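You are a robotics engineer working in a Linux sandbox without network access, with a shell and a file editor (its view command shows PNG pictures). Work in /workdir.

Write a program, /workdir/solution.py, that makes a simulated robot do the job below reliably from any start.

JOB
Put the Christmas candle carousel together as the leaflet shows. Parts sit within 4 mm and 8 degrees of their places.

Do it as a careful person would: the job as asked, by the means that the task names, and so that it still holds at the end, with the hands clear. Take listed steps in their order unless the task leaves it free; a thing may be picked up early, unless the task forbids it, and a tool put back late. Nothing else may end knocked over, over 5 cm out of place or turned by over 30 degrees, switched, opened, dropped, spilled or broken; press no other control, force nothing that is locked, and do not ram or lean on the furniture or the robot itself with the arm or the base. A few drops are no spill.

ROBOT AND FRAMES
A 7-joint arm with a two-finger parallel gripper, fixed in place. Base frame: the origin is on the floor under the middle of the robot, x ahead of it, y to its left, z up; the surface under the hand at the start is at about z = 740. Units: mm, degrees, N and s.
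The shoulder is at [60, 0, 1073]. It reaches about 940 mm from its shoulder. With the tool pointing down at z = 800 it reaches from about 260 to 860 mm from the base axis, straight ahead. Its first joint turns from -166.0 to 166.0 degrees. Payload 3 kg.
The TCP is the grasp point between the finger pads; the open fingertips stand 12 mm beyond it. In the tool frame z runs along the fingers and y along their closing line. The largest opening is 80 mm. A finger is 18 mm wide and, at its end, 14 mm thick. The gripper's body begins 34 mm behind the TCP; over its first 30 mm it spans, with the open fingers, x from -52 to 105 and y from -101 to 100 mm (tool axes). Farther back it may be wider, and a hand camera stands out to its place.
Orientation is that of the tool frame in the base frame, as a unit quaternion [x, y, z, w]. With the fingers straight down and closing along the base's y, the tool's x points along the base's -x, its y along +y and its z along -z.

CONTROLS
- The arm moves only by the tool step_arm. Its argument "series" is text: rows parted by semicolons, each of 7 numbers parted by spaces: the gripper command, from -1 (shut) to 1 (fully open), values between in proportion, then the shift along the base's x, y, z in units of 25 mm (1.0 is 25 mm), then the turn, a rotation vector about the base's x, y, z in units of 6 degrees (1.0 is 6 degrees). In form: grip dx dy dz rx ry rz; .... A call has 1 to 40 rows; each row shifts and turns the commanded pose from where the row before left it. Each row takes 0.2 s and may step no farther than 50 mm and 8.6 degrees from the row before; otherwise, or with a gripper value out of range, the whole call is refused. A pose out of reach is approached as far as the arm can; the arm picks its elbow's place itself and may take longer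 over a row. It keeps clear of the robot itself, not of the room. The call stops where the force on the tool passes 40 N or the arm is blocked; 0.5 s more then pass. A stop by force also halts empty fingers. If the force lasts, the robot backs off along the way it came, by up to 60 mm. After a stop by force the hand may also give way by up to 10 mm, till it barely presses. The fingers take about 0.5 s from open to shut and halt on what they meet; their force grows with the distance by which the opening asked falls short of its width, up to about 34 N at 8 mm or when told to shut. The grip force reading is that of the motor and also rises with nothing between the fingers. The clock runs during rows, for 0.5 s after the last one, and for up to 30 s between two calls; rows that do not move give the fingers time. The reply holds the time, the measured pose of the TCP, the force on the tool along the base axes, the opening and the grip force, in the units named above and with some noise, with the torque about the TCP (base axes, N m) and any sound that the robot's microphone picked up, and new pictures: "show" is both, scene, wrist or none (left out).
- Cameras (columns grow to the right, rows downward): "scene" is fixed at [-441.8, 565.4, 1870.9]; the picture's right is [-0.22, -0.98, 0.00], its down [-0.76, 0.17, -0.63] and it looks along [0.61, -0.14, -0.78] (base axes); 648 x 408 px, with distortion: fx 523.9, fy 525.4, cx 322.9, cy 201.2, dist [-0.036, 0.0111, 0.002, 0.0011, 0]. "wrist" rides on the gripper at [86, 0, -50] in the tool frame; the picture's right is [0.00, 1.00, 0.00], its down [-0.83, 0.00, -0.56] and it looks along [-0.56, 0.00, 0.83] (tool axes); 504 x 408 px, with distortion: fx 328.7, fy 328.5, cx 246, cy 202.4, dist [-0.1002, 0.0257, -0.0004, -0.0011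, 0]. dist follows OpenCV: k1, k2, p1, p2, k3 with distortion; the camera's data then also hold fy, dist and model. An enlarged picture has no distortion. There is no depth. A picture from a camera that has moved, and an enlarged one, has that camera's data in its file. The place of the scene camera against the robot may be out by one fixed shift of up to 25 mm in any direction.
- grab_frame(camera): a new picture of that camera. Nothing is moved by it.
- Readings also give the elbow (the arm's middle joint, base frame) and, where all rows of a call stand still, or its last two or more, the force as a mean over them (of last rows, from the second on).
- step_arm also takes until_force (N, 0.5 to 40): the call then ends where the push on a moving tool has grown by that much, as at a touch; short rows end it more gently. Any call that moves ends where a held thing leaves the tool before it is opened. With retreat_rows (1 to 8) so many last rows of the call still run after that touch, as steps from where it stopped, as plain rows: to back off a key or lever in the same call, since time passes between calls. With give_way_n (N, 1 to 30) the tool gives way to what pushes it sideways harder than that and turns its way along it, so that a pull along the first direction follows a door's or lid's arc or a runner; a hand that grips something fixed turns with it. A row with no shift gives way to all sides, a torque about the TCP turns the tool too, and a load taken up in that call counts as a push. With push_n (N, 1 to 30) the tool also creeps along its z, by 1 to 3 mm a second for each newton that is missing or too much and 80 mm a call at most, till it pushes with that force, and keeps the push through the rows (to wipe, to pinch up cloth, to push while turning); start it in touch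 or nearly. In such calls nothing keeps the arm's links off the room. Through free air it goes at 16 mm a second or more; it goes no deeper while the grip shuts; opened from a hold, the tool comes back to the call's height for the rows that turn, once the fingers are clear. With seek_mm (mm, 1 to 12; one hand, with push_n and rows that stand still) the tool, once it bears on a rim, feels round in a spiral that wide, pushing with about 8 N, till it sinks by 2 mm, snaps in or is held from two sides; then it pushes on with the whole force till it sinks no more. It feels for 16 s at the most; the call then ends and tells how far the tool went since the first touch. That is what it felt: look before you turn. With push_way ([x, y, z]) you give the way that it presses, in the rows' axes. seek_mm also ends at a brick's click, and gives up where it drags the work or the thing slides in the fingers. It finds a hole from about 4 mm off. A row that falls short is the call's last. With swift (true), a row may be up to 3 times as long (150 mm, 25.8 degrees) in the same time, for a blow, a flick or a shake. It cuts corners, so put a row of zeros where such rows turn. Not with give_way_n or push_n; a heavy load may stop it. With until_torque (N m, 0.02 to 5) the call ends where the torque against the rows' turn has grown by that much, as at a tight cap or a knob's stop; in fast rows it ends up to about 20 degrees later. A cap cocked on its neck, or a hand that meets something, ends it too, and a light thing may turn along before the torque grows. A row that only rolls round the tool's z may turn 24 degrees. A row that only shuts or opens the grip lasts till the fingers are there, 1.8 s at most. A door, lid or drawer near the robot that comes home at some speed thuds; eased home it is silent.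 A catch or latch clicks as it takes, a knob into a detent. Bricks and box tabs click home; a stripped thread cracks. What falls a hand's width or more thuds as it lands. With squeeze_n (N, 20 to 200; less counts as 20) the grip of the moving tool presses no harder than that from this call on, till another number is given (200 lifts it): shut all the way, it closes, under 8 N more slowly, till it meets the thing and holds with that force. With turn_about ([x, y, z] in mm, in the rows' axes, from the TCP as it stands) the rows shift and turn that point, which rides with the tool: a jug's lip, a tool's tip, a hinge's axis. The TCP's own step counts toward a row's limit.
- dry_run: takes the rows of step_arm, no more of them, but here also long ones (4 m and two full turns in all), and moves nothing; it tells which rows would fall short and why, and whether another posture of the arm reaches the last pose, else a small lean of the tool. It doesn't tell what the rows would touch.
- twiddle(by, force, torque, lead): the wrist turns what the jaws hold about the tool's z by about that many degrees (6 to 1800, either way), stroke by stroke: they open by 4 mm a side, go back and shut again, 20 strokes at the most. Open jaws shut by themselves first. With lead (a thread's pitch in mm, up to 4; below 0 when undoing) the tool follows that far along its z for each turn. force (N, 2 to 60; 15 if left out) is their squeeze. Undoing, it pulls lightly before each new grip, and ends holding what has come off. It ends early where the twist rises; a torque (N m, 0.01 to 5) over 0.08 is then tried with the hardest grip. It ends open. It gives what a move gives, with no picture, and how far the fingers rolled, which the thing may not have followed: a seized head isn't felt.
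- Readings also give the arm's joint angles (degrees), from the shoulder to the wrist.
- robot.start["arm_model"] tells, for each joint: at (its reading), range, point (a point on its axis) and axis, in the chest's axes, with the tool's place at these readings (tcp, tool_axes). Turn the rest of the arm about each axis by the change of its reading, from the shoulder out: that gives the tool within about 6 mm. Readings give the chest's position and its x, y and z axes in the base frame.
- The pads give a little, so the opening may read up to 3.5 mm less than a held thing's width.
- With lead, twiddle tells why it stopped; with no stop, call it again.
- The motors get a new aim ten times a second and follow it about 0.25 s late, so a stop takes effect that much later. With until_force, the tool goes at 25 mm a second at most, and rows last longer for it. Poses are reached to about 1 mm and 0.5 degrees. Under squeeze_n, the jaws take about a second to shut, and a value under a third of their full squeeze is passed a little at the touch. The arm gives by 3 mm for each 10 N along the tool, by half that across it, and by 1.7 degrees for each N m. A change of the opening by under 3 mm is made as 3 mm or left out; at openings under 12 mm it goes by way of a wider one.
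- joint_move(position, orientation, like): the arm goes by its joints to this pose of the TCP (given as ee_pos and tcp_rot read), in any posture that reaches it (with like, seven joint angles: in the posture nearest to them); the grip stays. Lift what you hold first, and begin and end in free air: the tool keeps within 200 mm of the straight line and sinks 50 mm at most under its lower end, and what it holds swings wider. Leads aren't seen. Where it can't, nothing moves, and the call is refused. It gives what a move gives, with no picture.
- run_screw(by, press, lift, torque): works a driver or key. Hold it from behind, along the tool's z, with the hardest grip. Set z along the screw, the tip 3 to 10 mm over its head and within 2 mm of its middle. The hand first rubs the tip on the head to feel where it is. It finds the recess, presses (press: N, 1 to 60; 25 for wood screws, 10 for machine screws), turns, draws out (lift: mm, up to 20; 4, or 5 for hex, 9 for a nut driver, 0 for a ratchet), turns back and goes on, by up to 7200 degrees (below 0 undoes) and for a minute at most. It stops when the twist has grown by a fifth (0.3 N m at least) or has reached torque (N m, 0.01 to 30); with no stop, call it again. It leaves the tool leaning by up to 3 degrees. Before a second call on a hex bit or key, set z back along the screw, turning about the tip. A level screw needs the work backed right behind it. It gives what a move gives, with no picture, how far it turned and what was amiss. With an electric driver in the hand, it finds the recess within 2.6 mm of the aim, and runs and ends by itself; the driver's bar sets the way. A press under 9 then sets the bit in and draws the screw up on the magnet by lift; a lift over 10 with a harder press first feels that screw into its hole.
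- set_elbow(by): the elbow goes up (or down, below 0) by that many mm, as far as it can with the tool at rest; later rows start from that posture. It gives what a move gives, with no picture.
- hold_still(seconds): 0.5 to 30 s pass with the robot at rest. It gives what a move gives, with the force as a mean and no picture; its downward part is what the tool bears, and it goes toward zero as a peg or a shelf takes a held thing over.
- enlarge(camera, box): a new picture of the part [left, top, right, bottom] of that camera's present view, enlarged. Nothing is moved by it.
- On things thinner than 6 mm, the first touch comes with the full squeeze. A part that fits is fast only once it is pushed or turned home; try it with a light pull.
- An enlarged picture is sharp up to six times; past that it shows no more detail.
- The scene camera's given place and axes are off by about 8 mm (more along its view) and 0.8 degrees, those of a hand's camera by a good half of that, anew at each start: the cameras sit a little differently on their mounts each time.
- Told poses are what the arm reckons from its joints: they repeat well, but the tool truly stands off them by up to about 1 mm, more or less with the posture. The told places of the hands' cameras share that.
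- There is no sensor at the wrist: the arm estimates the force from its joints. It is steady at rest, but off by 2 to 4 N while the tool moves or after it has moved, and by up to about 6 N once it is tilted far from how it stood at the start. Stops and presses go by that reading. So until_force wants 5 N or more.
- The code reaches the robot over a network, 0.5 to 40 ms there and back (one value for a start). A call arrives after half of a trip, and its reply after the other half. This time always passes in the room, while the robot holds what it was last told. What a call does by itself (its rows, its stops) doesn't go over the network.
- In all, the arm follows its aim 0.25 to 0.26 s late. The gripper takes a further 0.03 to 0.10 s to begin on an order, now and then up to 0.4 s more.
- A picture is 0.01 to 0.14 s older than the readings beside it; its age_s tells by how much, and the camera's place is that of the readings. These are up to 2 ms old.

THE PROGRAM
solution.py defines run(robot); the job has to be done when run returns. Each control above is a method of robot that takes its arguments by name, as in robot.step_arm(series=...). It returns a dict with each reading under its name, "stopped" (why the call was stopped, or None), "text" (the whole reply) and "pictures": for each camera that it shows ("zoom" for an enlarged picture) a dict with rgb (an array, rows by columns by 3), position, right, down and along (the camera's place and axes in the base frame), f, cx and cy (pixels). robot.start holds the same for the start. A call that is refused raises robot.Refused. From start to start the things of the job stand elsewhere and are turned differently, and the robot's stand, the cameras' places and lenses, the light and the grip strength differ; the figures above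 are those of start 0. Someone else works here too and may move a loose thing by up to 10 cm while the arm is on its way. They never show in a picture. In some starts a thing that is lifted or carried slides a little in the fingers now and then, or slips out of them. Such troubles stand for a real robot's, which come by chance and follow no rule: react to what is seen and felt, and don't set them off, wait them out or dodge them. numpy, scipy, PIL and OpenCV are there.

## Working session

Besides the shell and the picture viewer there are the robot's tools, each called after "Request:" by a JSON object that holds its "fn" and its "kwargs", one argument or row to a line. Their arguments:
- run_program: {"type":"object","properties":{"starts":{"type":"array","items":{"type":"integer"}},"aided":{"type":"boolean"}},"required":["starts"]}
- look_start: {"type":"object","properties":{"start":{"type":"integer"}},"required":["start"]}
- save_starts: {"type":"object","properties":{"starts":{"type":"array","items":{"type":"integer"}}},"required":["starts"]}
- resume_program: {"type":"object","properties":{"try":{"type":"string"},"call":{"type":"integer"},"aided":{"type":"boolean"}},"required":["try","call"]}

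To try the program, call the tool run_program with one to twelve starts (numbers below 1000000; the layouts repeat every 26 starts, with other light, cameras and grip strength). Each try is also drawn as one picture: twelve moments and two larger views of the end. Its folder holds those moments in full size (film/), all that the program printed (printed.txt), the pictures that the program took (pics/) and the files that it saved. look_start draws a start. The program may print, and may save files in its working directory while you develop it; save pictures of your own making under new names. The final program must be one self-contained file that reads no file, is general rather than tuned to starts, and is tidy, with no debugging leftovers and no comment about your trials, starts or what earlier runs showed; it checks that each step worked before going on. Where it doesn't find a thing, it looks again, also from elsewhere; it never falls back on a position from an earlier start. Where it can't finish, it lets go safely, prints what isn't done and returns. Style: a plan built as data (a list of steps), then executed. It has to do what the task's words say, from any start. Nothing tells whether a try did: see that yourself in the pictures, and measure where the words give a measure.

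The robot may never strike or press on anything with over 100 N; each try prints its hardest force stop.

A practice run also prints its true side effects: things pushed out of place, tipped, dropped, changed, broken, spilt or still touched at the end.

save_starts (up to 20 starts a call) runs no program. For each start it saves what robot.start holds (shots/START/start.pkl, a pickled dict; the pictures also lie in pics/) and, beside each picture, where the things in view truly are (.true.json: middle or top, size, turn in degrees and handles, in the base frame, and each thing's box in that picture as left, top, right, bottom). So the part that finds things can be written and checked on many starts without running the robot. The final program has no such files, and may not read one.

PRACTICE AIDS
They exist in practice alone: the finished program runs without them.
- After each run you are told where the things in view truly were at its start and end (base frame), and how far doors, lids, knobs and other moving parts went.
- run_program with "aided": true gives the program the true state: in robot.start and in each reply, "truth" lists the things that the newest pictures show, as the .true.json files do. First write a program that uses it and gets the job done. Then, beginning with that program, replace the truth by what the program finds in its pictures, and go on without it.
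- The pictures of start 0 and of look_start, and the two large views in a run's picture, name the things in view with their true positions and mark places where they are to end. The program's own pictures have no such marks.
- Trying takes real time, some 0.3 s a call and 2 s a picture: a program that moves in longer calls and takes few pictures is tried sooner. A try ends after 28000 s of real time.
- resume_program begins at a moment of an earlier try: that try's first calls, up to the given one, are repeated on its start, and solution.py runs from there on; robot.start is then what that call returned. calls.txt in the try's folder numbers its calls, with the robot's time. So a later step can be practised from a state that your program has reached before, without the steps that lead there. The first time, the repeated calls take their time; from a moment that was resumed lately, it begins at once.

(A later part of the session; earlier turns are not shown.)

```bash
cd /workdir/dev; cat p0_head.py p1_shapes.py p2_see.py
```

```text
"""Puts the Christmas candle carousel together in the order of its leaflet.

Lengths are in mm and angles in degrees; a pose is a 4 x 4 matrix in the robot's base frame.
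"""
from collections import namedtuple
from itertools import product

import cv2
import numpy as np
from scipy.spatial import cKDTree
from scipy.spatial.transform import Rotation

TABLE = 740.0
X, Y, Z = np.eye(3)
EYE = np.eye(4)


class Trouble(Exception):
    """A move or a check did not turn out as planned; `place` is where to look for the reason."""

    def __init__(self, text, place=None):
        super().__init__(text)
        self.place = place


class DeadEnd(Trouble):
    """No move is left with the things where they are thought to be."""


# ---------------------------------------------------------------- poses

def unit(v):
    return v / np.maximum(np.linalg.norm(v, axis=-1, keepdims=True), 1e-9)


def frame(position=(0, 0, 0), axes=np.eye(3)):
    pose = np.eye(4)
    pose[:3, :3], pose[:3, 3] = axes, position
    return pose


def shift(x=0., y=0., z=0.):
    return frame((x, y, z))


def turn(axis, degrees):
    return frame(axes=Rotation.from_rotvec(axis * degrees, degrees=True).as_matrix())


def twist(v):
    """The pose for a shift v[:3] and a rotation vector v[3:6]."""
    return frame(v[:3], Rotation.from_rotvec(v[3:6], degrees=True).as_matrix())


def squared(pose):
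    """The pose with the rounding errors of its axes taken out."""
    return frame(pose[:3, 3], Rotation.from_matrix(pose[:3, :3]).as_matrix())


def inverse(pose):
    return frame(-pose[:3, :3].T @ pose[:3, 3], pose[:3, :3].T)


def apply(pose, points):
    return np.asarray(points, float) @ pose[:3, :3].T + pose[:3, 3]


def rotation_between(a, b):
    return Rotation.from_matrix(b[:3, :3] @ a[:3, :3].T).as_rotvec(degrees=True)


def angle_between(a, b):
    return np.linalg.norm(rotation_between(a, b))


def distance(a, b):
    return np.linalg.norm(a[:3, 3] - b[:3, 3])


def bearing(v):
    return np.degrees(np.arctan2(v[1], v[0]))


def lean(pose):
    """The angle between a pose's z axis and the vertical."""
    return np.degrees(np.arccos(np.clip(pose[2, 2], -1, 1)))


def on_table(x, y, yaw=0.):
    return shift(x, y, TABLE) @ turn(Z, yaw)


# ---------------------------------------------------------------- shapes

def circle(radius, centre=(0, 0), start=0, end=360):
    count = int(np.clip(9 * np.sqrt(radius), 16, 96) * (end - start) / 360)
    angles = np.radians(np.linspace(start, end, count, endpoint=end - start < 360))
    return radius * np.c_[np.cos(angles), np.sin(angles)] + centre


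def rectangle(x0, x1, y0, y1):
    return np.array([(x0, y0), (x1, y0), (x1, y1), (x0, y1)], float)


class Solid:
    """A stack of convex rings: sampled edges for fitting and convex pieces for covering."""

    def __init__(self, rings, pose=EYE):
        self.rings, self.pose = rings, pose
        rings = apply(pose, rings)
        up, count = pose[:3, 2], rings.shape[1]
        along, rise = np.roll(rings, -1, 1) - rings, np.diff(rings, axis=0)
        sides = unit(np.cross(along[:-1], rise))
        faces = np.concatenate([np.tile(-up, (1, count, 1)), sides, np.tile(up, (1, count, 1))])
        if len(rings) == 1:
            faces[0] = up
        start, run, one, other = (np.vstack([a.reshape(-1, 3), b.reshape(-1, 3)]) for a, b in (
            (rings, rings[:-1]), (along, rise),
            (faces[:-1], sides), (faces[1:], np.roll(sides, 1, 1))))
        bend = (one * other).sum(1)
        crease = (bend < .8) | (bend > .99999) & (np.arange(len(bend)) < rings.size // 3)
        convex = (np.cross(other, one) * run).sum(1) > 0
        pieces = np.ceil(np.linalg.norm(run, axis=1) / 1.5).astype(int)
        edge = np.repeat(np.arange(len(run)), pieces)
        share = (np.arange(len(edge)) - (np.cumsum(pieces) - pieces)[edge] + .5) / pieces[edge]
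        self.edges = np.c_[start[edge] + run[edge] * share[:, None], unit(run)[edge], one[edge], other[edge],
                           crease[edge], convex[edge], (np.linalg.norm(run, axis=1) / np.maximum(pieces, 1))[edge]]
        self.pieces = []
        for low, high, side in zip(rings, rings[1:], sides):
            if (high[0] - low[0]) @ up > .3:
                planes = np.r_[np.c_[side, (side * low).sum(1)], [[*up, high[0] @ up], [*-up, -low[0] @ up]]]
                self.pieces.append((np.vstack([low, high]), planes))
        rim = self.edges[np.isclose(self.edges[:, :3] @ up, rings[-1, 0] @ up), :3]
        middle = rim.mean(0)
        steps = np.linspace(0, 1, int(np.linalg.norm(rim - middle, axis=1).max() / 4) + 2)
        self.lid = (middle + steps[:, None, None] * (rim - middle)).reshape(-1, 3)


def lathe(profile, x=0., y=0.):
    outline = circle(max(r for r, _ in profile))
    outline /= np.hypot(*outline[0])
    return Solid([np.c_[outline * r, np.full(len(outline), z)] for r, z in profile], shift(x, y))


def prism(outline, *levels, pose=EYE):
    """An outline drawn up between two levels; with one level, a mark such as a hole's rim."""
    return Solid([np.c_[outline, np.full(len(outline), z)] for z in levels], pose)


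class Shape:
    """Several solids that move as one."""

    def __init__(self, *solids):
        self.solids = solids
        self.edges = np.vstack([solid.edges for solid in solids])
        self.pieces = [piece for solid in solids for piece in solid.pieces]
        self.corners = np.vstack([corners for corners, _ in self.pieces])
        self.breaks = np.cumsum([len(corners) for corners, _ in self.pieces])[:-1]
        self.centres = np.array([corners.mean(0) for corners, _ in self.pieces])
        self.radii = np.array([np.linalg.norm(c - c.mean(0), axis=1).max() for c, _ in self.pieces])
        self.size = np.ptp(self.corners, axis=0).max()
        self.middle = (self.corners.min(0) + self.corners.max(0)) / 2
        skin = np.vstack([self.corners, self.edges[:, :3]] + [solid.lid for solid in solids])
        cells = np.floor(skin / max(3, self.size / 50)).astype(int)
        self.cloud = skin[np.unique(cells, axis=0, return_index=True)[1]]

    def contour(self, eye, spacing):
        """Points and directions of the outline and the creases that face the eye."""
        edges = self.edges
        sight = eye - edges[:, :3]
        one, other = (sight * edges[:, 6:9]).sum(1) > 0, (sight * edges[:, 9:12]).sum(1) > 0
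        edges = edges[(one ^ other) & (edges[:, 13] > 0) | one & other & (edges[:, 12] > 0)]
        edges = edges[np.unique(np.cumsum(edges[:, 14]) // spacing, return_index=True)[1]]
        return edges[:, :3], edges[:, 3:6]

    def hides(self, points, eye):
        """Which of the points lie behind this shape, seen from the eye."""
        hidden = np.zeros(len(points), bool)
        centres = self.centres - eye
        near = (centres ** 2).sum(1) - (unit(points - eye) @ centres.T) ** 2 < self.radii ** 2
        for i in np.flatnonzero(near.any(0)):
            planes = self.pieces[i][1]
            slope = (points[near[:, i]] - eye) @ planes[:, :3].T
            cut = (planes[:, 3] - .15 - planes[:, :3] @ eye) / np.where(slope == 0, 1e-9, slope)
            hidden[near[:, i]] |= np.where(slope < 0, cut, 0).max(1) < np.where(slope < 0, 1, cut).min(1, initial=1)
        return hidden

    def encloses(self, points, depth):
        """Which of the points lie that deep inside this shape."""
        return np.any([(points @ planes[:, :3].T < planes[:, 3] - depth).all(1) for _, planes in self.pieces], 0)

    def paint(self, size, project):
        """The silhouette as a mask; `project` takes the shape's points to pixels."""
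        mask = np.zeros(size, np.uint8)
        pixels = np.clip(project(self.corners) * 8, -3e4, 3e4).round().astype(np.int32)
        for piece in np.split(pixels, self.breaks):
            cv2.fillConvexPoly(mask, cv2.convexHull(piece), 1, shift=3)
        return mask


def ball(radius, height, start, end):
    angles = np.radians(np.linspace(start, end, 5))
    return list(zip(radius * np.cos(angles), height + radius * np.sin(angles)))


BLADE = [(11, 5.3), (68.9, 18.9), (75, 17.85), (79.5, 14.2), (82, 8.6)]
BLADE_PITCH = 28.

FITTINGS = Shape(
    lathe([(10.2, 20), (10.2, 22), (2.5, 22), (2.5, 55.5), (1.5, 56.5)]),
    *(lathe([(4.2, 20), (4.2, 35), (3, 36.2)], x=x) for x in (-74, 74)),
    *(lathe([(16, 20), (16, 22.3), (10.5, 23), (10.5, 38)], y=y) for y in (-78, 78)),
    *(prism(circle(8.6, (0, y)), 38) for y in (-78, 78)))
BASE = Shape(lathe([(104.6, 0), (104.6, 12), (99.8, 14), (98.8, 14), (98.8, 20)]), *FITTINGS.solids)
TURNTABLE = Shape(
    lathe([(50, 0), (50, 1.2), (50, 6.5), (50, 8), (8, 8), (8, 40), (4, 43), (4, 145.8), (2.8, 147)]),
    *(lathe([(3, 8), (3, 17), (2, 18)], *apply(turn(Z, a), (34, 0, 0))[:2]) for a in (60, 180, 300)))
TREE = Shape(lathe([(10, 0), (10, 10), (14.5, 10), (7.5, 27), (12, 27), (4.4, 43), (8, 43), (1, 58)]))
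SNOWMAN = Shape(lathe([*ball(13.2, 10, -49, 45), (9.5, 21), *ball(9.7, 27.3, -18, 45),
                       (10.5, 35), (10.5, 37), (6.4, 37), (7, 49)]))
CANDLE = Shape(lathe([(7, 0), (7, 60), (1.3, 68)]))
POST = Shape(lathe([(11, 0), (11, 8), (11, 13), (11, 20), (7.3, 24), (9.3, 35.5), (8.9, 52), (7.05, 71),
                    (9.5, 76), (9.5, 90.5), (4, 90.5), (4, 102.8), (2.8, 104)]))
BRIDGE = Shape(
    prism(np.vstack([circle(14, (76, 0), -90, 90), circle(14, (-76, 0), 90, 270)]), 0, 12),
    *(prism(circle(r, (x, 0)), 12) for x, r in ((-74, 6.7), (0, 7.5), (74, 6.7))))
HUB = Shape(
    lathe([(29, 0), (29, 18), (8, 18), (8, 30), (9.5, 34), (8.2, 39.5), (2, 44.5)]),
    *(prism(rectangle(15.25, 26.75, -4.25, 4.25), 18, pose=turn(Z, a)) for a in range(0, 360, 60)))
VANE = Shape(
    prism(rectangle(-6.3, 10.7, -4.85, 4.85), .25, 17.85),
    prism(rectangle(-4.25, 4.25, -2.8, 2.8), -13.7, .25),
    prism([(x, -y) for x, y in BLADE] + BLADE[::-1], -1.2, 1.2, pose=shift(z=10) @ turn(X, BLADE_PITCH)))
VANE_RACK = Shape(
    prism(np.vstack([circle(4, (151 * x, 21 * y), 90 * k, 90 * k + 90)
                     for k, (x, y) in enumerate([(1, 1), (-1, 1), (-1, -1), (1, -1)])]), 0, 22),
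    *(prism(rectangle(-3, 3, -4.5, 4.5) + (52 * k - 130, 0), 22) for k in range(6)))
POST_RACK = Shape(prism(rectangle(-115, 115, -30, 30), 0, 18))
LEAFLET = Shape(prism(rectangle(-210, 210, 0, 297), -2, 0, pose=shift(z=5) @ turn(X, 60)),
                prism(rectangle(-210, 210, 2, 160), 0, 2))
FINGER = Shape(prism(rectangle(-9, 9, 0, 14), -7, 12.5),
               Solid([np.c_[rectangle(-11, 11, 10, 27), np.full(4, -34)], np.c_[rectangle(-9, 9, 2, 16), np.full(4, -7)]]))


# ---------------------------------------------------------------- pictures

def sample(image, pixels):
    return cv2.remap(image, np.float32(pixels), None, cv2.INTER_LINEAR, borderMode=cv2.BORDER_CONSTANT)


def grow(mask, by):
    return cv2.dilate(mask, cv2.getStructuringElement(cv2.MORPH_ELLIPSE, (2 * by + 1,) * 2))


def shrink(mask, by):
    return 1 - grow(1 - mask, by)


def table_tint(views):
    """The table's hue and brightness: the coolest of the colours that fill much of the pictures."""
    hues = np.vstack([view.hues()[::6, ::6].reshape(-1, 3) for view in views])
    hues = hues[(hues[:, 1] < .13) & (hues[:, 2] > 3.6)]
    tint = np.median(hues[hues[:, 0] < np.percentile(hues[:, 0], 15)], 0)
    for _ in range(3):
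        tint = np.median(hues[np.abs(hues - tint)[:, :2].max(1) < .07], 0)
    return tint


class View:
    """A picture without distortion, with the pose of its camera; `near` holds the fingers and their load."""

    def __init__(self, picture, tool, opening):
        axes = Rotation.from_matrix(np.c_[picture['right'], picture['down'], picture['along']]).as_matrix()
        self.pose, self.tool = frame(picture['position'], axes), tool
        self.near = [(FINGER, tool @ turn(Z, side) @ shift(y=opening / 2)) for side in (0, 180)]
        self.focal, self.centre = picture['f'], np.array([picture['cx'], picture['cy']])
        lens = np.array([[self.focal, 0, picture['cx']], [0, self.focal, picture['cy']], [0, 0, 1]])
        true_lens = lens.copy()
        true_lens[1, 1] = picture.get('fy', self.focal)
        self.rgb = cv2.undistort(np.ascontiguousarray(picture['rgb']), true_lens,
                                 np.asarray(picture.get('dist', np.zeros(5)), float), None, lens)
        self.size = self.rgb.shape[:2]
        self.soft = cv2.GaussianBlur(20 * np.sqrt(self.rgb + np.float32(8)), (0, 0), .9)
        across, down = (cv2.Sobel(self.soft, -1, *way, scale=.125) for way in ((1, 0), (0, 1)))
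        grain = np.dstack([(across ** 2 - down ** 2).sum(2), 2 * (across * down).sum(2)])
        self.grain = cv2.GaussianBlur(grain / ((across ** 2 + down ** 2).sum(2, keepdims=True) + 25), (0, 0), 1.2)
        self.colours, self.clear, self.over_table = {}, None, None

    def hues(self):
        """Red and blue against green, and the brightness, all as logarithms."""
        red, green, blue = cv2.split(np.log(cv2.GaussianBlur(np.float32(self.rgb), (0, 0), .8) + 6))
        return np.dstack([red - green, blue - green, green])

    def sort_colours(self, tint):
        red, blue, light = cv2.split(self.hues() - np.float32(tint))
        wood = (red > .13) & (red < .85) & (blue < -.12)
        self.colours = {'table': (np.abs(red) < .1) & (np.abs(blue) < .1),
                        'green': (red < -.08) & (blue < -.15),
                        'red': (red > .8) | (red > .45) & (blue > -.12),
                        'pale': wood & (red - light / 4 < .7),
                        'dark': wood & (red - light / 4 > .55),
                        'grey': (red > .1) & (red < .45) & (blue > -.13),
                        'brown': (red > .45) & (red < .8),
                        'warm': red > .25}
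        self.clear = grow(sum(self.mask(*body) for body in self.near), 5) == 0

    @property
    def eye(self):
        return self.pose[:3, 3]

    def pixels(self, points):
        """Projects points that are given in the camera's frame."""
        return points[..., :2] / np.maximum(points[..., 2:], 1) * self.focal + self.centre

    def project(self, points):
        return self.pixels(apply(inverse(self.pose), points))

    def ground(self):
        """Where the ray of each pixel meets the level of the table."""
        pixels = np.dstack(np.meshgrid(*map(np.arange, self.size[::-1])))
        rays = np.dstack([(pixels - self.centre) / self.focal, np.ones(self.size)]) @ self.pose[:3, :3].T
        return (self.eye + rays * (TABLE - self.eye[2]) / np.minimum(rays[..., 2:], -1e-3))[..., :2]

    def holds(self, pixels, margin=3):
        return ((pixels > margin) & (pixels < np.array(self.size[::-1]) - 1 - margin)).all(-1)

    def mask(self, shape, pose):
        return shape.paint(self.size, lambda points: self.project(apply(pose, points)))

    def shows_table(self, shape, pose):
        """Whether the bare table is seen where the shape should hide it."""
        mask = self.mask(shape, pose) & self.clear
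        bare = mask & self.colours['table']
        return mask.sum() > 50 and (bare.sum() > .4 * mask.sum() or shrink(bare, 3).any())

    def outline(self, shape, pose, cover):
        """Points and directions, in the shape's frame, of its edges that nothing covers."""
        eye = apply(inverse(pose), self.eye)
        points, runs = shape.contour(eye, 3 * np.linalg.norm(eye - shape.middle) / self.focal)
        seen = self.holds(self.project(apply(pose, points)))
        points, runs = points[seen], runs[seen]
        seen = ~shape.hides(points, eye)
        for other, where in [*cover, *self.near]:
            seen &= ~other.hides(apply(inverse(where) @ pose, points), apply(inverse(where), self.eye))
        return points[seen], runs[seen]

    def edges_near(self, pixels, normals, reach):
        """Offsets along the normals to the likeliest edges, and the strengths of those."""
        steps = np.arange(-reach - 1.5, reach + 1.6, .5)
        line = pixels[:, None] + steps[:, None] * normals[:, None]
        aside = normals[:, None, ::-1] * (-1.5, 1.5)
        profile = sum(cv2.remap(self.soft, np.float32(line + k * aside), None, cv2.INTER_CUBIC,
                                borderMode=cv2.BORDER_REPLICATE) for k in (-1, 0, 1)) / 3
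        slope = np.linalg.norm(profile[:, 2:] - profile[:, :-2], axis=2)
        before, here, after, steps = slope[:, :-2], slope[:, 1:-1], slope[:, 2:], steps[2:-2]
        merit = ((here >= before) & (here > after)) * here / (here + 2 * reach + 4) * np.exp(-(steps / reach) ** 2)
        best = np.arange(len(pixels)), merit.argmax(1)
        bend = np.minimum(before[best] - 2 * here[best] + after[best], -1e-6)
        found = merit[best] > 0
        return found * (steps[best[1]] + .25 * (before[best] - after[best]) / bend), found * here[best]


Fit = namedtuple('Fit', 'pose support count mount moved')


def normals_of(view, placed, points, runs):
    pixels = view.pixels(apply(placed, points))
    return pixels, unit(view.pixels(apply(placed, points + .1 * runs)) - pixels)[:, ::-1] * (-1, 1)


def glance(shape, pose, views):
    """A quick measure of how well the pictures' grain follows the shape's edges."""
    marks = [np.zeros(10)]
    for view in views:
        placed = inverse(view.pose) @ pose
        eye = inverse(placed)[:3, 3]
        pixels, normals = normals_of(view, placed, *shape.contour(eye, 3 * np.linalg.norm(eye) / view.focal))
        seen = view.holds(pixels)
        if seen.any():
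            (a, b), (x, y) = sample(view.grain, pixels[None, seen])[0].T, normals[seen].T
            marks.append(a * (x * x - y * y) + b * 2 * x * y)
    return np.concatenate(marks).mean()


def refine(shape, pose, views, spread, cover=(), pivot=None, start=None, reaches=(6, 4, 3, 2)):
    """Fits a shape's edges to pictures.

    `spread` is how far the pose may be off along and about the axes of `pivot`; six further numbers
    tell the same of the camera on its mount. `support` is the share of the edges that were found.
    """
    pivot = shift(*apply(pose, shape.middle)) if pivot is None else pivot
    spread = np.r_[spread, np.zeros(12 - len(spread))]
    free, rest = np.flatnonzero(spread), inverse(pivot) @ pose
    moved = np.zeros(12) if start is None else start.copy()
    for reach in reaches:
        rows, offsets, weights = [np.zeros((0, len(free)))], [[]], [[]]
        for view in views:
            def placed(x):
                return inverse(view.pose @ twist(x[6:])) @ pivot @ twist(x[:6]) @ rest
            points, runs = view.outline(shape, view.pose @ placed(moved), cover)
            if len(points):
                pixels, normals = normals_of(view, placed(moved), points, runs)
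                offset, strength = view.edges_near(pixels, normals, reach)
                rows.append(np.transpose([
                    ((view.pixels(apply(placed(moved + .01 * np.eye(12)[i]), points)) - pixels) * normals).sum(1) / .01
                    for i in free]))
                offsets.append(offset)
                weights.append(strength ** 2 / (strength ** 2 + 16))
        rows, offsets, weights = np.vstack(rows), np.concatenate(offsets), np.concatenate(weights)
        step = np.zeros(len(free))
        for scale in (reach, reach / 2, reach / 3, reach / 3):
            trust = weights / (1 + ((offsets - rows @ step) / scale) ** 2) ** 2 / scale ** 2 / 3
            step = np.linalg.solve(rows.T * trust @ rows + np.diag(spread[free] ** -2.),
                                   rows.T * trust @ offsets - moved[free] / spread[free] ** 2)
        moved[free] += step
    support = (weights * np.exp(-(offsets - rows @ step) ** 2 / 1.5)).sum() / (len(weights) + 2)
    return Fit(pivot @ twist(moved[:6]) @ rest, support, len(weights), twist(moved[6:]), moved)
```

```bash
cd /workdir/dev; cat p3_arm.py build.py hook.py
```

```text
# ---------------------------------------------------------------- the arm

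DOWN = frame(axes=np.diag([-1., 1., -1.]))


def between(start, end, step):
    """Postures from one to another, with no joint turning by more than the step."""
    return np.linspace(start, end, int(np.abs(end - start).max() / step) + 2)


class Arm:
    """Kinematics and moves; `aim` is the pose that the tool was last told to take."""

    def __init__(self, robot):
        self.robot, self.now = robot, robot.start
        model = robot.start['arm_model']
        chest = frame(robot.start['chest position'], np.transpose(robot.start['chest axes']))
        self.zero, self.limits = np.array(model['at']), np.array(model['range']).T
        self.points, self.axes = apply(chest, model['point']), unit(model['axis'] @ chest[:3, :3].T)
        self.home = chest @ frame(model['tcp'], Rotation.from_matrix(np.transpose(model['tool_axes'])).as_matrix())
        self.shoulder = self.points[0]
        self.aim, self.jaws = self.pose, self.opening

    @property
    def pose(self):
        return frame(self.now['ee_pos'], Rotation.from_quat(self.now['tcp_rot']).as_matrix())

    @property
    def opening(self):
        return self.now['opening']

    @property
    def joints(self):
        return np.array(self.now['joint angles'], float)

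    def forward(self, joints):
        """Tool poses, and the points and axes of the joints, for rows of joint angles."""
        link = np.tile(EYE, (len(joints), 1, 1))
        points, axes = np.zeros((2, len(joints), 7, 3))
        for j, (point, axis) in enumerate(zip(self.points, self.axes)):
            points[:, j], axes[:, j] = link[:, :3, :3] @ point + link[:, :3, 3], link[:, :3, :3] @ axis
            step = np.tile(EYE, (len(joints), 1, 1))
            step[:, :3, :3] = Rotation.from_rotvec(
                np.outer(joints[:, j] - self.zero[j], axis), degrees=True).as_matrix()
            step[:, :3, 3] = point - step[:, :3, :3] @ point
            link = link @ step
        return link @ self.home, points, axes

    def solve(self, poses, seed=None, margin=8.):
        """Elbow-up joint angles for the poses, and whether each pose is reached within the joints' limits."""
        poses = np.array(poses)
        low, high = self.limits + [[margin], [-margin]]
        joints = np.tile([0., 20, 0, 115, 0, 45, 0], (len(poses), 1))
        joints[:, 0] = bearing((poses[:, :3, 3] - 200 * poses[:, :3, 2] - self.shoulder).T)
        roll = joints[:, 0] - bearing(np.cross(poses[:, :3, 1], Z).T)
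        joints[:, 6] = (roll - (low[6] + high[6]) / 2 + 180) % 360 + (low[6] + high[6]) / 2 - 180
        if seed is not None:
            joints[:] = seed
        for _ in range(40):
            tool, points, axes = self.forward(joints)
            turned = Rotation.from_matrix(poses[:, :3, :3] @ tool[:, :3, :3].transpose(0, 2, 1)).as_rotvec()
            error = np.c_[poses[:, :3, 3] - tool[:, :3, 3], 200 * turned]
            reached = np.abs(error).max(1) < .3
            if reached.all():
                break
            slopes = np.concatenate([np.cross(axes, tool[:, None, :3, 3] - points), 200 * axes], 2)
            slopes[:, 2] = 0
            step = np.degrees(np.linalg.solve(slopes @ slopes.transpose(0, 2, 1) + 100 * np.eye(7),
                                              slopes @ error[..., None])[..., 0])
            joints = np.clip(joints + step / np.maximum(1, np.abs(step).max(1, keepdims=True) / 20), low, high)
        return joints, reached

    def strain(self, joints):
        """How near the joints are to their limits and to a stretched wrist."""
        room = np.minimum(joints - self.limits[0], self.limits[1] - joints)
        return ((np.maximum(0, 1 - room / 30) ** 2).sum(1) * 4 + np.maximum(0, 1 - joints[:, 5] / 15)
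                + np.abs(joints[:, 4]) / 120 + np.abs(joints[:, 6]) / 300)

    def balls(self, joints):
        """Centres and radii of balls that enclose the wrist and the forearm."""
        _, points, axes = self.forward(joints)
        elbow, wrist, flange = points[:, 3], points[:, 5], points[:, 6]
        centres = [wrist, wrist + 75 * axes[:, 5], wrist - 75 * axes[:, 5], flange - 107 * axes[:, 6],
                   (2 * wrist + elbow) / 3, elbow]
        return np.stack(centres, 1), np.array([62, 60, 60, 75, 95, 110])

    def send(self, rows, **options):
        grip = np.clip(self.jaws / 40 - 1, -1, 1)
        for first in range(0, len(rows), 40):
            series = '; '.join(' '.join(f'{value:.4f}' for value in (grip, *row)) for row in rows[first:first + 40])
            self.now = self.robot.step_arm(series=series, **options)
            if self.now['stopped']:
                return False
        return True

    def line(self, pose, speed=150., **options):
        """Goes straight to the pose; tells whether it got there without a stop."""
        way, turned = pose[:3, 3] - self.aim[:3, 3], rotation_between(self.aim, pose)
        count = int(max(np.linalg.norm(way) / (.2 * speed), np.linalg.norm(turned) / 7)) + 1
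        free = self.send([np.r_[way / 25, turned / 6] / count] * count, **options)
        if free:
            self.aim = pose
        else:
            gone = unit(way) * ((self.pose[:3, 3] - self.aim[:3, 3]) @ unit(way))
            self.aim = shift(*gone) @ self.aim
        if distance(self.aim, self.pose) > 4 or angle_between(self.aim, self.pose) > 2:
            self.aim, free = self.pose, False
        return free

    def swing(self, joints):
        """Goes to a posture by the joints, or in short straight lines where that is refused."""
        poses = self.forward(between(self.joints, joints, 6))[0]
        try:
            self.now = self.robot.joint_move(
                position=poses[-1, :3, 3].tolist(), like=joints.tolist(),
                orientation=Rotation.from_matrix(poses[-1, :3, :3]).as_quat().tolist())
        except self.robot.Refused:
            return all(self.line(pose) for pose in poses[1:])
        arrived = not self.now['stopped'] and distance(poses[-1], self.pose) < 4
        self.aim = poses[-1] if arrived else self.pose
        return arrived

    def seek(self):
        """Feels round for a hole while pressing lightly down, and sinks into it."""
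        self.send([np.zeros(6)] * 3, push_n=8, seek_mm=3, push_way=[0, 0, -1])
        self.aim = self.pose

    def grip(self, opening, **options):
        self.jaws = opening
        self.send([np.zeros(6)], **options)

    def wait(self, seconds):
        self.now = self.robot.hold_still(seconds=seconds)

    def picture(self):
        self.wait(.5)
        return self.robot.grab_frame(camera='wrist')['pictures']['wrist']


import sys,re
src=''.join(open(f'/workdir/dev/{f}.py').read() for f in ('p0_head','p1_shapes','p2_see','p3_arm','p4_world','p5_plan','p6_job'))
if len(sys.argv)>1: src=re.sub(r'(?m)^ *(if [^\n]*: )?note\(.*\n','',src)
else: src+='\n\n'+open('/workdir/dev/hook.py').read()
open('/workdir/solution.py','w').write(src); compile(src,'solution.py','exec'); print(len(src.split('\n')),'lines')
# ---- development hooks
import pickle, time, traceback
np.set_printoptions(precision=2, suppress=True, linewidth=200)
OUT = []; LOG = []; SHOTS = []; CTX = {}
def fmt(a):
    if isinstance(a,np.ndarray) and a.shape==(4,4):
        y,p,r=Rotation.from_matrix(a[:3,:3]).as_euler('ZYX',degrees=True) if abs(a[2,0])<.9999 else (bearing(a[:3,2]),90,0)
        return f'({a[0,3]:.1f} {a[1,3]:.1f} {a[2,3]:.1f}|{y:.1f} {p:.1f} {r:.1f})'
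    if isinstance(a,np.ndarray): return str(np.round(a,1))
    return f'{a:.2f}' if isinstance(a,(float,np.floating)) else str(a)
def note(*a): LOG.append(f"{CTX.get('calls',0):4d} "+' '.join(map(fmt,a)))
RNG=np.random.default_rng(); MOST=6
DROPS={}
class Spy:
    def __init__(s,r): s.r=r; s.start=r.start; s.Refused=r.Refused
    def __getattr__(s,k):
        f=getattr(s.r,k)
        def g(**kw):
            job=CTX.get('job'); held=job.load if job else None
            if held is not CTX.get('held'):
                CTX['held']=held; CTX['fuse']=RNG.integers(1,9) if held and RNG.random()<DROPS.get(held.kind.name,0) and CTX.get('drops',0)<MOST else 0
            if held and CTX['fuse'] and k!='grab_frame':
                CTX['fuse']-=1
                if not CTX['fuse']:
                    CTX['drops']=CTX.get('drops',0)+1; CTX['calls']+=2
                    note('DROP',held.kind.name,held.pose)
                    s.r.step_arm(series=f'{min(1,(job.arm.opening+9)/40-1):.3f} 0 0 0 0 0 0'); s.r.step_arm(series='-1 0 0 0 0 0 0')
            CTX['calls']=CTX.get('calls',0)+1
            try: out=f(**kw)
            except s.Refused as e: note('REFUSED',k,str(e)[:200]); raise
            if out.get('stopped') and not kw.get('until_force'): note('STOP',k,out['stopped'],np.array(out['ee_pos']))
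            elif out.get('stopped'): note('  stop',out['stopped'][8:18],np.array(out['ft_force']),np.array(out['ee_pos']))
            for line in out.get('text','').split('\n'):
                if 'sound' in line.lower() or 'heard' in line.lower(): note('SOUND',line[:150])
            if k=='grab_frame': CTX['truth']=out.get('truth'); CTX['pic']=out['pictures'][kw['camera']]
            return out
        return g
_look=Job.look
def look(self):
    try: return _look(self)
    finally:
        p=dict(CTX['pic']); p['rgb']=cv2.imencode('.png',p['rgb'])[1]
        th=self.world.things
        SHOTS.append(dict(call=CTX['calls'],pic=p,pose=self.arm.pose,opening=self.arm.opening,joints=self.arm.joints,mount=self.world.mount,tint=self.world.tint,truth=CTX['truth'],
            things=[(t.kind.name,t.pose,'hand' if t.holder is self.arm else th.index(t.holder) if t.holder in th else None) for t in th]))
        note(f'  look #{len(SHOTS)-1}')
Job.look=look
_init=Job.__init__
def init(self,robot): _init(self,robot); CTX['job']=self
Job.__init__=init
_run=run
def run(robot):
    t=time.process_time(); t0=time.time()
    global print
    say=print; print=lambda *a: OUT.append(' '.join(map(str,a)))
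    try: _run(Spy(robot))
    except Exception: OUT.append(traceback.format_exc()[-350:])
    print=say
    note('END cpu',time.process_time()-t,'wall',time.time()-t0)
    open('log.txt','w').write('\n'.join(LOG)+'\n')
    for k in range(0,min(len(SHOTS),320),80): pickle.dump(SHOTS[k:k+80],open(f'shots{k//80}.pkl','wb'))
    pickle.dump(dict(shots=[],top=CTX['job'].world.top,start={k:v for k,v in robot.start.items() if k!='pictures'}),open('shots.pkl','wb'))
    print(LOG[-1],'|',OUT[-1:],'| drops:',[l.split()[2] for l in LOG if l.split()[1]=='DROP'],'| troubles',sum(l.split()[1]=='TROUBLE' for l in LOG))
```

```bash
cd /workdir/dev; cat p4_world.py
```

```text
# ---------------------------------------------------------------- what is on the table

def resting(shape, pose):
    """The pose, lowered until the shape touches the level z = 0."""
    return shift(z=-apply(pose, shape.corners)[:, 2].min()) @ pose


def toppled(shape, *angles):
    return [resting(shape, turn(Y, angle)) for angle in angles]


def lying_vane(roll):
    """A vane rolled about its blade, with both its ends on the ground."""
    poses = [resting(VANE, turn(Y, pitch) @ turn(X, roll)) for pitch in np.arange(-15, 25, .2)]
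    return min(poses, key=lambda pose: apply(pose, VANE.middle)[2])


RACK_TOP = 22.
BLADE_FLAT = shift(z=1.2) @ turn(X, -BLADE_PITCH) @ shift(z=-10)
TURNED_OVER = shift(z=10) @ turn(X, 180) @ shift(z=-10)

# `fold` is the number of like positions in a full turn; `rests` are the poses in which a thing is laid out,
# `falls` those in which it may also come to lie, and `steady` is a lean from which it still tips back upright.
Kind = namedtuple('Kind', 'name shape colour count fold rests falls steady', defaults=([EYE], [], 0))
ROUND = 24
KINDS = {kind.name: kind for kind in (
    Kind('base', BASE, 'dark', 1, 2),
    Kind('leaflet', LEAFLET, 'grey', 1, 1),
    Kind('vane rack', VANE_RACK, 'pale', 1, 2),
    Kind('post rack', POST_RACK, 'pale', 1, 2),
    Kind('bridge', BRIDGE, 'dark', 1, 2, falls=[resting(BRIDGE, turn(X, 90))], steady=55),
    Kind('turntable', TURNTABLE, 'pale', 1, 3, falls=toppled(TURNTABLE, 108.4), steady=45),
    Kind('hub', HUB, 'red', 1, 6, falls=toppled(HUB, 90, 134), steady=50),
    Kind('candle', CANDLE, 'red', 2, ROUND, falls=toppled(CANDLE, 90)),
    Kind('post', POST, 'pale', 2, ROUND, falls=toppled(POST, 91.2)),
    Kind('tree', TREE, 'green', 2, ROUND, falls=toppled(TREE, 98.4)),
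    Kind('snowman', SNOWMAN, 'grey', 1, ROUND, falls=toppled(SNOWMAN, 95.7)),
    Kind('vane', VANE, 'pale', 6, 1,
         rests=[*map(lying_vane, (-90, -80, -40, 90, 152)), BLADE_FLAT, shift(z=RACK_TOP) @ BLADE_FLAT]))}


def around(radius, height, *angles):
    return [turn(Z, angle) @ shift(radius, 0, height) for angle in angles]


# The steps of the leaflet. `seats` are in the holder's frame. A part goes in by `depth`; it is let go `short` of
# that and drops home.
Step = namedtuple('Step', 'part holder seats depth short', defaults=(.5,))
PLAN = [
    Step('turntable', 'base', [shift(z=24)], 33),
    Step('snowman', 'turntable', around(34, 8, 300), 10),
    Step('tree', 'turntable', around(34, 8, 60, 180), 10),
    Step('candle', 'base', around(78, 23.5, 90, 270), 15),
    Step('post', 'base', around(74, 21, 0, 180), 15),
    Step('bridge', 'base', [shift(z=110.5)], 60),
    Step('hub', 'base', [shift(z=144.8)], 27),
    Step('vane', 'hub', around(21.3, 17.8, *range(0, 360, 60)), 14, 8)]
DROOP = turn(Y, 2.6)

# Where parts may stand in their racks.
PERCHES = {
    'candle': ('post rack', [shift(55 * k - 82.5, 0, 6) for k in range(4)]),
    'post': ('post rack', [shift(55 * k - 82.5, 0, 18.5) for k in range(4)]),
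    'vane': ('vane rack', [shift(52 * k - 130, 0, RACK_TOP) @ turn(Z, side) @ turn(Y, 3)
                           for k in range(6) for side in (90, -90)])}

ROTORS = (TURNTABLE, HUB)
# How far the things that take other parts may shift and turn between two looks.
PLAY = {BASE: [3, 3, 0, 0, 0, 1], TURNTABLE: [1.5, 1.5, 0, .4, .4, 3], HUB: [1.5, 1.5, 0, 1, 1, 3]}
CELL, SPAN = 4., 1200.
GRID = np.dstack(np.meshgrid(*[np.arange(-SPAN, SPAN, CELL)] * 2))


def spins(kind):
    return [turn(Z, angle) for angle in np.arange(0, 360, 360 / kind.fold)]


def like(kind, pose, other):
    """Of the poses that look the same as this one, the nearest to the other."""
    return min((pose @ spin for spin in spins(kind)), key=lambda pose: angle_between(pose, other))


def at_level(points, z):
    return np.concatenate([points, np.full(points.shape[:-1] + (1,), z)], -1)


class Thing:
    """A thing and its pose; in the hand or once fitted, it follows its holder."""

    def __init__(self, kind, pose):
        self.kind, self.shape, self.holder, self.local = kind, kind.shape, None, squared(pose)

    @property
    def pose(self):
        return self.local if self.holder is None else self.holder.pose @ self.local

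    @pose.setter
    def pose(self, pose):
        self.local = squared(pose if self.holder is None else inverse(self.holder.pose) @ pose)

    @property
    def middle(self):
        return apply(self.pose, self.shape.middle)

    @property
    def cloud(self):
        return apply(self.pose, self.shape.cloud)

    def attach(self, holder):
        pose, self.holder = self.pose, holder
        self.pose = pose


class World:
    """The things that the wrist camera has found."""

    def __init__(self):
        self.things, self.mistakes = [], []
        self.mount, self.tint, self.top = EYE, None, None

    def all(self, name):
        return [thing for thing in self.things if thing.kind.name == name]

    def loose(self, name):
        return [thing for thing in self.all(name) if thing.holder is None]

    def seats(self, step):
        """The poses of a step's seats that are still empty."""
        taken = [thing.pose for thing in self.all(step.part) if isinstance(thing.holder, Thing)]
        return [holder.pose @ seat for holder in self.all(step.holder) for seat in step.seats
                if all(distance(holder.pose @ seat, other) > 12 for other in taken)]

    def standing(self, *leave):
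        return [thing for thing in self.things if thing not in leave and not isinstance(thing.holder, Arm)]

    def cover(self, *leave):
        return [(thing.shape, thing.pose) for thing in self.standing(*leave)]

    def family(self, holder):
        """A thing and all that has been fitted to it."""
        return [holder] + [part for thing in self.things if thing.holder is holder for part in self.family(thing)]

    def rigid(self, holder):
        """A thing and the fitted parts that cannot turn against it."""
        return [holder] + [part for part in self.things if part.holder is holder and part.shape not in ROTORS]

    def whole(self, holder):
        """One shape for a thing and those parts."""
        parts = self.rigid(holder)
        return holder.shape if len(parts) == 1 else Shape(*(
            Solid(solid.rings, inverse(holder.pose) @ part.pose @ solid.pose)
            for part in parts for solid in part.shape.solids))

    def take_in(self, view):
        view.sort_colours(self.tint)
        if self.top is not None:
            view.over_table = sample(self.top, (view.ground() + SPAN) / CELL) > 0
        return view

    def map_table(self, views):
        self.tint, self.top = table_tint(views), None
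        table = sum(sample(np.float32(self.take_in(view).colours['table'] & view.clear),
                           view.project(at_level(GRID, TABLE))) * (view.pose[2, 2] < -.7) for view in views)
        table = cv2.morphologyEx(np.uint8(table > .5), cv2.MORPH_OPEN, np.ones((7, 7)))
        outlines = cv2.findContours(table, cv2.RETR_EXTERNAL, cv2.CHAIN_APPROX_SIMPLE)[0]
        self.top = cv2.fillConvexPoly(np.zeros_like(table), cv2.convexHull(max(outlines, key=cv2.contourArea)), 1)
        for view in views:
            self.take_in(view)

    def evidence(self, kind, view, *leave):
        """Per pixel: 1 for the kind's colour where no known thing explains it, -1 for bare table."""
        alike, other = np.zeros((2, *view.size), np.uint8)
        own = view.colours[kind.colour]
        for thing in self.standing(*leave):
            mask = view.mask(thing.shape, thing.pose)
            if thing.kind.colour == kind.colour or thing.shape is LEAFLET and kind.colour != 'green':
                alike |= mask
            elif thing.shape is BASE:
                own = own & ~(view.colours['brown'] & (grow(mask, 2) > 0))
                alike |= view.mask(FITTINGS, thing.pose) * (kind.colour == 'pale')
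            other |= mask
        alike = grow(alike, 2)
        marks = np.where(own, 1., -.3 * (other == 0)) * (alike == 0) * view.over_table
        return np.float32(np.where(view.colours['table'], -1, marks) * view.clear)

    def strays(self, view):
        """Places round the hand where a picture shows something that no known thing explains."""
        def margin(point):
            return int(5 * view.focal / max(np.linalg.norm(point - view.eye, axis=-1).min(), 50)) + 1

        ground, thick = view.ground(), margin(view.eye * (1, 1, 0) + TABLE * Z)
        odd = (view.colours['warm'] | view.colours['green']) & (shrink(np.uint8(view.clear), thick) > 0)
        odd &= sample(shrink(self.top, 6), (ground + SPAN) / CELL) > 0
        odd &= np.linalg.norm(ground - view.tool[:2, 3], axis=2) < 200
        for thing in self.standing():
            odd &= grow(view.mask(thing.shape, thing.pose), margin(thing.cloud)) == 0
        pixels = cv2.connectedComponentsWithStats(shrink(np.uint8(odd), (thick + 1) // 2))[3][1:].astype(int)
        return ground[pixels[:, 1], pixels[:, 0]]

    @staticmethod
    def seeing(views, point, most=4):
        """The views that have the point nearest to their middles."""
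        away = [np.linalg.norm(view.project(point) - view.centre) for view in views]
        return [views[i] for i in np.argsort(away) if views[i].holds(views[i].project(point), 12)
                and views[i].clear[tuple(np.int32(views[i].project(point)[::-1]))]][:most]

    @staticmethod
    def spots(kind, marks, height):
        """Places at a height over the table where the kind's colour gathers, the strongest first."""
        level = at_level(GRID, TABLE + height)
        seen = sum(sample(np.dstack([np.maximum(mark, 0), np.float32(view.clear)]), view.project(level))
                   for view, mark in marks.items())
        blur = min(kind.shape.size / 6, 40) / CELL
        heap = cv2.GaussianBlur(seen[..., 0] / np.maximum(seen[..., 1], 1), (0, 0), blur)
        peaks = (heap == grow(heap, int(2 * blur) + 2)) & (heap > .06)
        return GRID[peaks][np.argsort(-heap[peaks])][:kind.count + 6]

    @staticmethod
    def guesses(kind, rests, spot, marks):
        """Resting poses near a spot whose silhouettes best cover the kind's colour."""
        shape = kind.shape
        step = max(1.5, shape.size / 70)
        half, slack = int(.75 * shape.size / step) + 4, int((.3 * shape.size + 10) / step)
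        offsets = np.arange(-half - slack, half + slack + 1) * step
        found = []
        for rest in rests:
            middle = apply(rest, shape.middle)
            level = TABLE + min(middle[2], 20)
            plane = at_level(np.dstack(np.meshgrid(offsets, offsets)) + spot, level)
            flat = {view: sample(np.dstack([mark, np.maximum(mark, 0)]), view.project(plane))
                    for view, mark in marks.items()}
            fold = 1 if lean(rest) > 1 else 360 if shape in (BASE, *ROTORS) or kind.fold == ROUND else kind.fold
            for yaw in np.arange(0, 360 / fold, 5 + 5 * (shape.size < 150)):
                pose = on_table(*spot, yaw) @ shift(*-middle[:2]) @ rest
                score, area = 0, 0
                for view in marks:
                    def cast(points):
                        rays = apply(pose, points) - view.eye
                        return (view.eye[:2] + rays[:, :2] * (level - view.eye[2]) / np.minimum(rays[:, 2:], -1)
                                - spot) / step + half
                    mask = shape.paint((2 * half + 1,) * 2, cast)
                    pattern = np.float32(np.dstack([mask, -1. * (grow(mask, 4) - mask)]))
                    score = score + cv2.matchTemplate(flat[view], pattern, cv2.TM_CCORR)
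                    area += int(mask.sum())
                _, best, _, cell = cv2.minMaxLoc(score)
                found.append((best / (area + 1), id(rest), shift(*(np.array(cell) - slack) * step) @ pose))
        found.sort(key=lambda guess: -guess[0])
        kept = []
        for score, rest, pose in found:
            if score > max(.05, .5 * found[0][0]) and all(
                    rest != other or angle_between(pose, seen) > 30 for other, seen in kept):
                kept.append((rest, pose))
        return [pose for _, pose in kept[:8]]

    def settle(self, kind, pose, views, *leave, spin=False):
        """Fits a resting thing; `spin` first tries all turns of a round body about its own axis."""
        cover = self.cover(*leave)
        spread = [5, 5, *[.4 * (kind.shape is VANE)] * 3, 0 if kind.fold == ROUND and lean(pose) < 20 else 6]
        fit = refine(kind.shape, pose, views, spread, cover, reaches=(8, 5, 3, 2))
        if spin and kind.shape in (BASE, *ROTORS):
            poses = [fit.pose @ turn(Z, angle) for angle in np.arange(0, 360 / kind.fold, 2)]
            pose = max(poses, key=lambda pose: glance(kind.shape, pose, views))
            fit = refine(kind.shape, pose, views, spread, cover, reaches=(4, 3, 2))
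        return fit

    def gap(self, shape, pose):
        """The distance from a shape in this pose to the nearest known thing."""
        points = np.vstack([np.zeros(3)] + [thing.cloud for thing in self.standing()])
        return cKDTree(points).query(apply(pose, shape.cloud))[0].min()

    def possible(self, shape, pose):
        """Whether a shape in this pose stays out of the table and the known things, and has something to rest on."""
        points = apply(pose, shape.cloud)
        sunk = points[None, points[:, 2] < TABLE - 3, :2]
        if sunk.size and sample(cv2.erode(self.top, np.ones((7, 7))), (sunk + SPAN) / CELL).any():
            return False
        if any(other.encloses(apply(inverse(where), points), 2).mean() > .2 for other, where in self.cover()):
            return False
        return points[:, 2].min() < TABLE + 12 or self.gap(shape, pose) < 6

    def loosen(self, kind, fit, views):
        """Fits a part in all its freedoms, since it may lie or lean on something; keeps its fit if that will do."""
        shape, middle, best = kind.shape, shift(*apply(fit.pose, kind.shape.middle)), fit
        if fit.support > .7 or len(views) < 2 or shape is not VANE and self.gap(shape, fit.pose) > 25:
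            return fit
        sight = unit(sum(unit(view.eye - middle[:3, 3]) for view in views))
        tilts = [EYE] + [turn(unit(fit.pose[:3, i] * (1, 1, 0)), angle) for i in (0, 1) for angle in (-15, 15)
                         if abs(fit.pose[2, i]) < .7]
        if shape is VANE:
            tilts += [turn(unit(np.cross(Z, fit.pose[:3, 0])), angle) for angle in (-15, 15) if lean(fit.pose) > 45]
        for height, tilt in product((0, 10, 20, 32), tilts):
            pose = shift(*sight * height / sight[2]) @ middle @ tilt @ inverse(middle) @ fit.pose
            other = refine(shape, pose, views, [5, 5, 5, 10, 10, 10], self.cover(), reaches=(8, 5, 3, 3, 2))
            if (other.support > max(best.support, fit.support + .06) and other.count > .6 * fit.count
                    and self.possible(shape, other.pose) and (shape is VANE or self.gap(shape, other.pose) < 6)):
                best = other
        return best

    def likelier_twin(self, fit, views):
        """A vane looks much the same when it is turned over about its blade; only its tenon tells the two apart."""
        twin = refine(VANE, fit.pose @ TURNED_OVER, views, [1, 1, 1, 1, 1, 1], self.cover(), reaches=(3, 2))
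        return twin if twin.support > fit.support and self.possible(VANE, twin.pose) else fit

    @staticmethod
    def fill(shape, pose, marks):
        """How well the silhouette agrees with the colours, from -1 to 1."""
        total, area = 0, 1
        for view, mark in marks.items():
            mask = view.mask(shape, pose)
            total += (mark * mask).sum() - (np.maximum(mark, 0) * (grow(mask, 5) - grow(mask, 1))).sum()
            area += np.where(mark == 0, .25, 1)[(mask > 0) & view.clear & view.over_table].sum()
        return total / area

    def candidates(self, kind, rests, marks, height=None):
        """Poses in which a thing of this kind may rest, going by its colour near the table or at a given height."""
        poses = []
        for spot in self.spots(kind, marks, height or min(kind.shape.middle[2], 20)):
            near = self.seeing(list(marks), np.r_[spot, TABLE + 10], 3)
            poses += self.guesses(kind, rests, spot, {view: marks[view] for view in near}) if near else []
        return poses

    def forget(self, thing):
        self.things.remove(thing)
        self.mistakes.append((thing.kind, thing.pose))

    def doubts(self, kind, pose):
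        """How often a thing of this kind has been given up in this pose."""
        return sum(other is kind and distance(pose, where) < 5 and lean(inverse(where) @ pose) < 15
                   for other, where in self.mistakes)

    def merit(self, kind, fit, marks, perched):
        """Edges and colours both count, but before a holder of its own colour a part shows only its edges."""
        fill, merit = self.fill(kind.shape, fit.pose, marks), 0
        if fill > .1 and fit.support > (.38 if len(marks) > 1 else .5):
            merit = fit.support + fill / 2 + (.1 if perched else -.12 * (len(marks) == 1))
            merit *= perched or self.possible(kind.shape, fit.pose)
        elif perched and fill > -.1 and kind.colour in ('pale', 'dark'):
            others = [thing for thing in self.things if thing.kind.name in PERCHES]
            merit = (fit.support + .17) * all(distance(fit.pose, thing.pose) > 16 for thing in others)
        return merit - .08 * min(self.doubts(kind, fit.pose), 3)

    def find(self, kind, views, fallen=False):
        """Adds the things of this kind that are not known yet, as far as the pictures show them."""
        if len(self.all(kind.name)) >= kind.count:
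            return
        marks = {view: self.evidence(kind, view) for view in views}
        rack, perches = PERCHES.get(kind.name, (None, ()))
        perches = [thing.pose @ perch for thing in self.all(rack) for perch in perches]
        perches += [seat for step in PLAN if step.part == kind.name for seat in self.seats(step)]
        poses = self.candidates(kind, kind.rests + kind.falls * fallen, marks)
        if fallen:
            poses += self.candidates(kind, [shift(z=20) @ rest for rest in kind.rests + kind.falls], marks)
        if fallen and kind.fold == ROUND:
            poses += self.candidates(kind, [shift(z=20)], marks, 10 + kind.shape.size)
        poses = [(pose, True) for pose in perches] + [(pose, False) for pose in poses if self.possible(kind.shape, pose)]
        fits = []
        for pose, perched in poses:
            near = self.seeing(views, apply(pose, kind.shape.middle * (1, .2, .2)))
            if near and self.fill(kind.shape, pose, {view: marks[view] for view in near}) > -.15:
                fits.append((self.settle(kind, pose, near, spin=True), near, perched))
        while fits and len(self.all(kind.name)) < kind.count:
            seen = [{view: marks[view] for view in near} for _, near, _ in fits]
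            if fallen or kind.shape is VANE:
                ranks = np.argsort([-fit.support - self.fill(kind.shape, fit.pose, shown) / 2
                                    for (fit, _, _), shown in zip(fits, seen)])
                for i in ranks[:4 if fallen and fits[ranks[0]][0].support < .7 else 1]:
                    fits[i] = (self.loosen(kind, *fits[i][:2]), *fits[i][1:])
            merits = [self.merit(kind, fit, shown, perched) for (fit, _, perched), shown in zip(fits, seen)]
            fit, near, _ = fits.pop(int(np.argmax(merits)))
            if kind.shape is VANE:
                fit = self.likelier_twin(fit, near)
            note('find', kind.name, fit.pose, fit.support, max(merits), len(near))
            if max(merits) < .62:
                break
            self.things.append(Thing(kind, fit.pose))
            marks = {view: self.evidence(kind, view) for view in views}

    def spin(self, rotor, views, far=False):
        """Finds how a round holder is turned; with `far` it may have gone beyond its next like position."""
        shape, parts = self.whole(rotor), self.rigid(rotor)
        telling = shape if rotor.shape is HUB else Shape(*shape.solids[1:])
        half = 180 if far and parts[1:] else 180 / rotor.kind.fold - 5 * bool(parts[1:])
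        poses = [rotor.pose @ turn(Z, angle) for angle in np.arange(-half, half, 2)]
        marks = np.array([glance(telling, pose, views) for pose in poses])
        peaks = [poses[i] for i in np.argsort(-marks) if marks[i] >= np.roll(marks, 3 - i)[:7].max()]
        fits = [refine(shape, pose, views, PLAY[rotor.shape], self.cover(*parts), pose)
                for pose in [rotor.pose] + peaks[:3]]
        fit = max(fits, key=lambda fit: fit.support + (.02 + .08 * bool(parts[1:])) * (fit is fits[0]))
        if fit.support > .45 and fit.count > max(100, .7 * fits[0].count):
            if angle_between(fit.pose, rotor.pose) > 4: note('spin', rotor.kind.name, rotor.pose, fit.pose, np.array([f.support * 100 for f in fits]))
            rotor.pose = fit.pose

    def follow(self, views):
        """Finds the base anew, with all that stands on it."""
        base, = self.all('base')
        shape, parts, before, fits = self.whole(base), self.rigid(base), base.pose, []
        marks = {view: self.evidence(base.kind, view, *self.family(base)) for view in views}
        for base.pose in [before] + self.candidates(base.kind, [turn(Z, bearing(before[:3, 0]))], marks):
            fits.append(refine(shape, base.pose, views, [5, 5, 0, 0, 0, 4], self.cover(*parts), reaches=(8, 5, 3, 2)))
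        base.pose = max(fits, key=lambda fit: fit.support * (fit.count > 200) + .05 * (fit is fits[0])).pose
        self.spin(base, views, far=True)
        fit = refine(shape, base.pose, views, PLAY[BASE], self.cover(*parts))
        note('follow', fit.pose, fit.support, fit.count)
        base.pose = fit.pose if fit.support > .5 and fit.count > 200 else before
        for rotor in self.family(base):
            if rotor.shape in ROTORS:
                self.spin(rotor, views, far=True)

    def touch_up(self, view):
        """Takes small errors out of the places of the loose things that a picture shows."""
        for thing in [thing for thing in self.things if thing.holder is None and thing.shape is not BASE]:
            fit = refine(thing.shape, thing.pose, [view], [3, 3, 0, 0, 0, 3], self.cover(thing), reaches=(12, 8, 5, 3))
            if fit.support > .55 and fit.count > 80:
                thing.pose = fit.pose

    def find_all(self, views, fallen=True):
        """Looks for all that is missing; tells whether everything is known then."""
        for kind in KINDS.values():
            self.find(kind, views, fallen and any(step.part == kind.name for step in PLAN))
        return len(self.things) == sum(kind.count for kind in KINDS.values())

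    def update(self, views):
        """Fits the loose things anew, or forgets them where the table is bare, and looks for what is missing."""
        self.follow(views)
        for thing in [thing for thing in self.things if thing.holder is None and thing.shape is not BASE]:
            near = self.seeing(views, thing.middle)
            fit = self.settle(thing.kind, thing.pose, near, thing)
            if fit.support > .55 and len(near) > 1:
                thing.pose = fit.pose
            if any(view.shows_table(thing.shape, thing.pose) for view in near):
                note('forget', thing.kind.name, thing.pose)
                self.things.remove(thing)
        return self.find_all(views)

    def calibrate(self, views):
        """Finds how the camera sits on its mount from pictures of the base, taken from several sides."""
        base, = self.all('base')
        spread = [10, 10, .5, 0, 0, 4, 6, 6, 12, .6, .6, .6]
        fits = [refine(BASE, base.pose, views, spread, start=depth * np.eye(12)[8], reaches=(16, 10, 6, 4))
                for depth in (-24, -12, 0, 12, 24)]
        fit = max(fits, key=lambda fit: fit.support)
        for view in views:
            view.pose = view.pose @ fit.mount
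        pose = self.settle(base.kind, fit.pose, views, base, spin=True).pose
        for view in views:
            view.pose = view.pose @ inverse(fit.mount)
        fit = refine(BASE, on_table(*pose[:2, 3], bearing(pose[:3, 0])), views, spread,
                     start=np.r_[np.zeros(6), fit.moved[6:]], reaches=(6, 4, 3, 3, 2, 2))
        note('calibrate', fit.moved[6:], fit.support)
        if fit.support > .55:
            base.pose, self.mount = fit.pose, fit.mount
        return fit.support > .55
```

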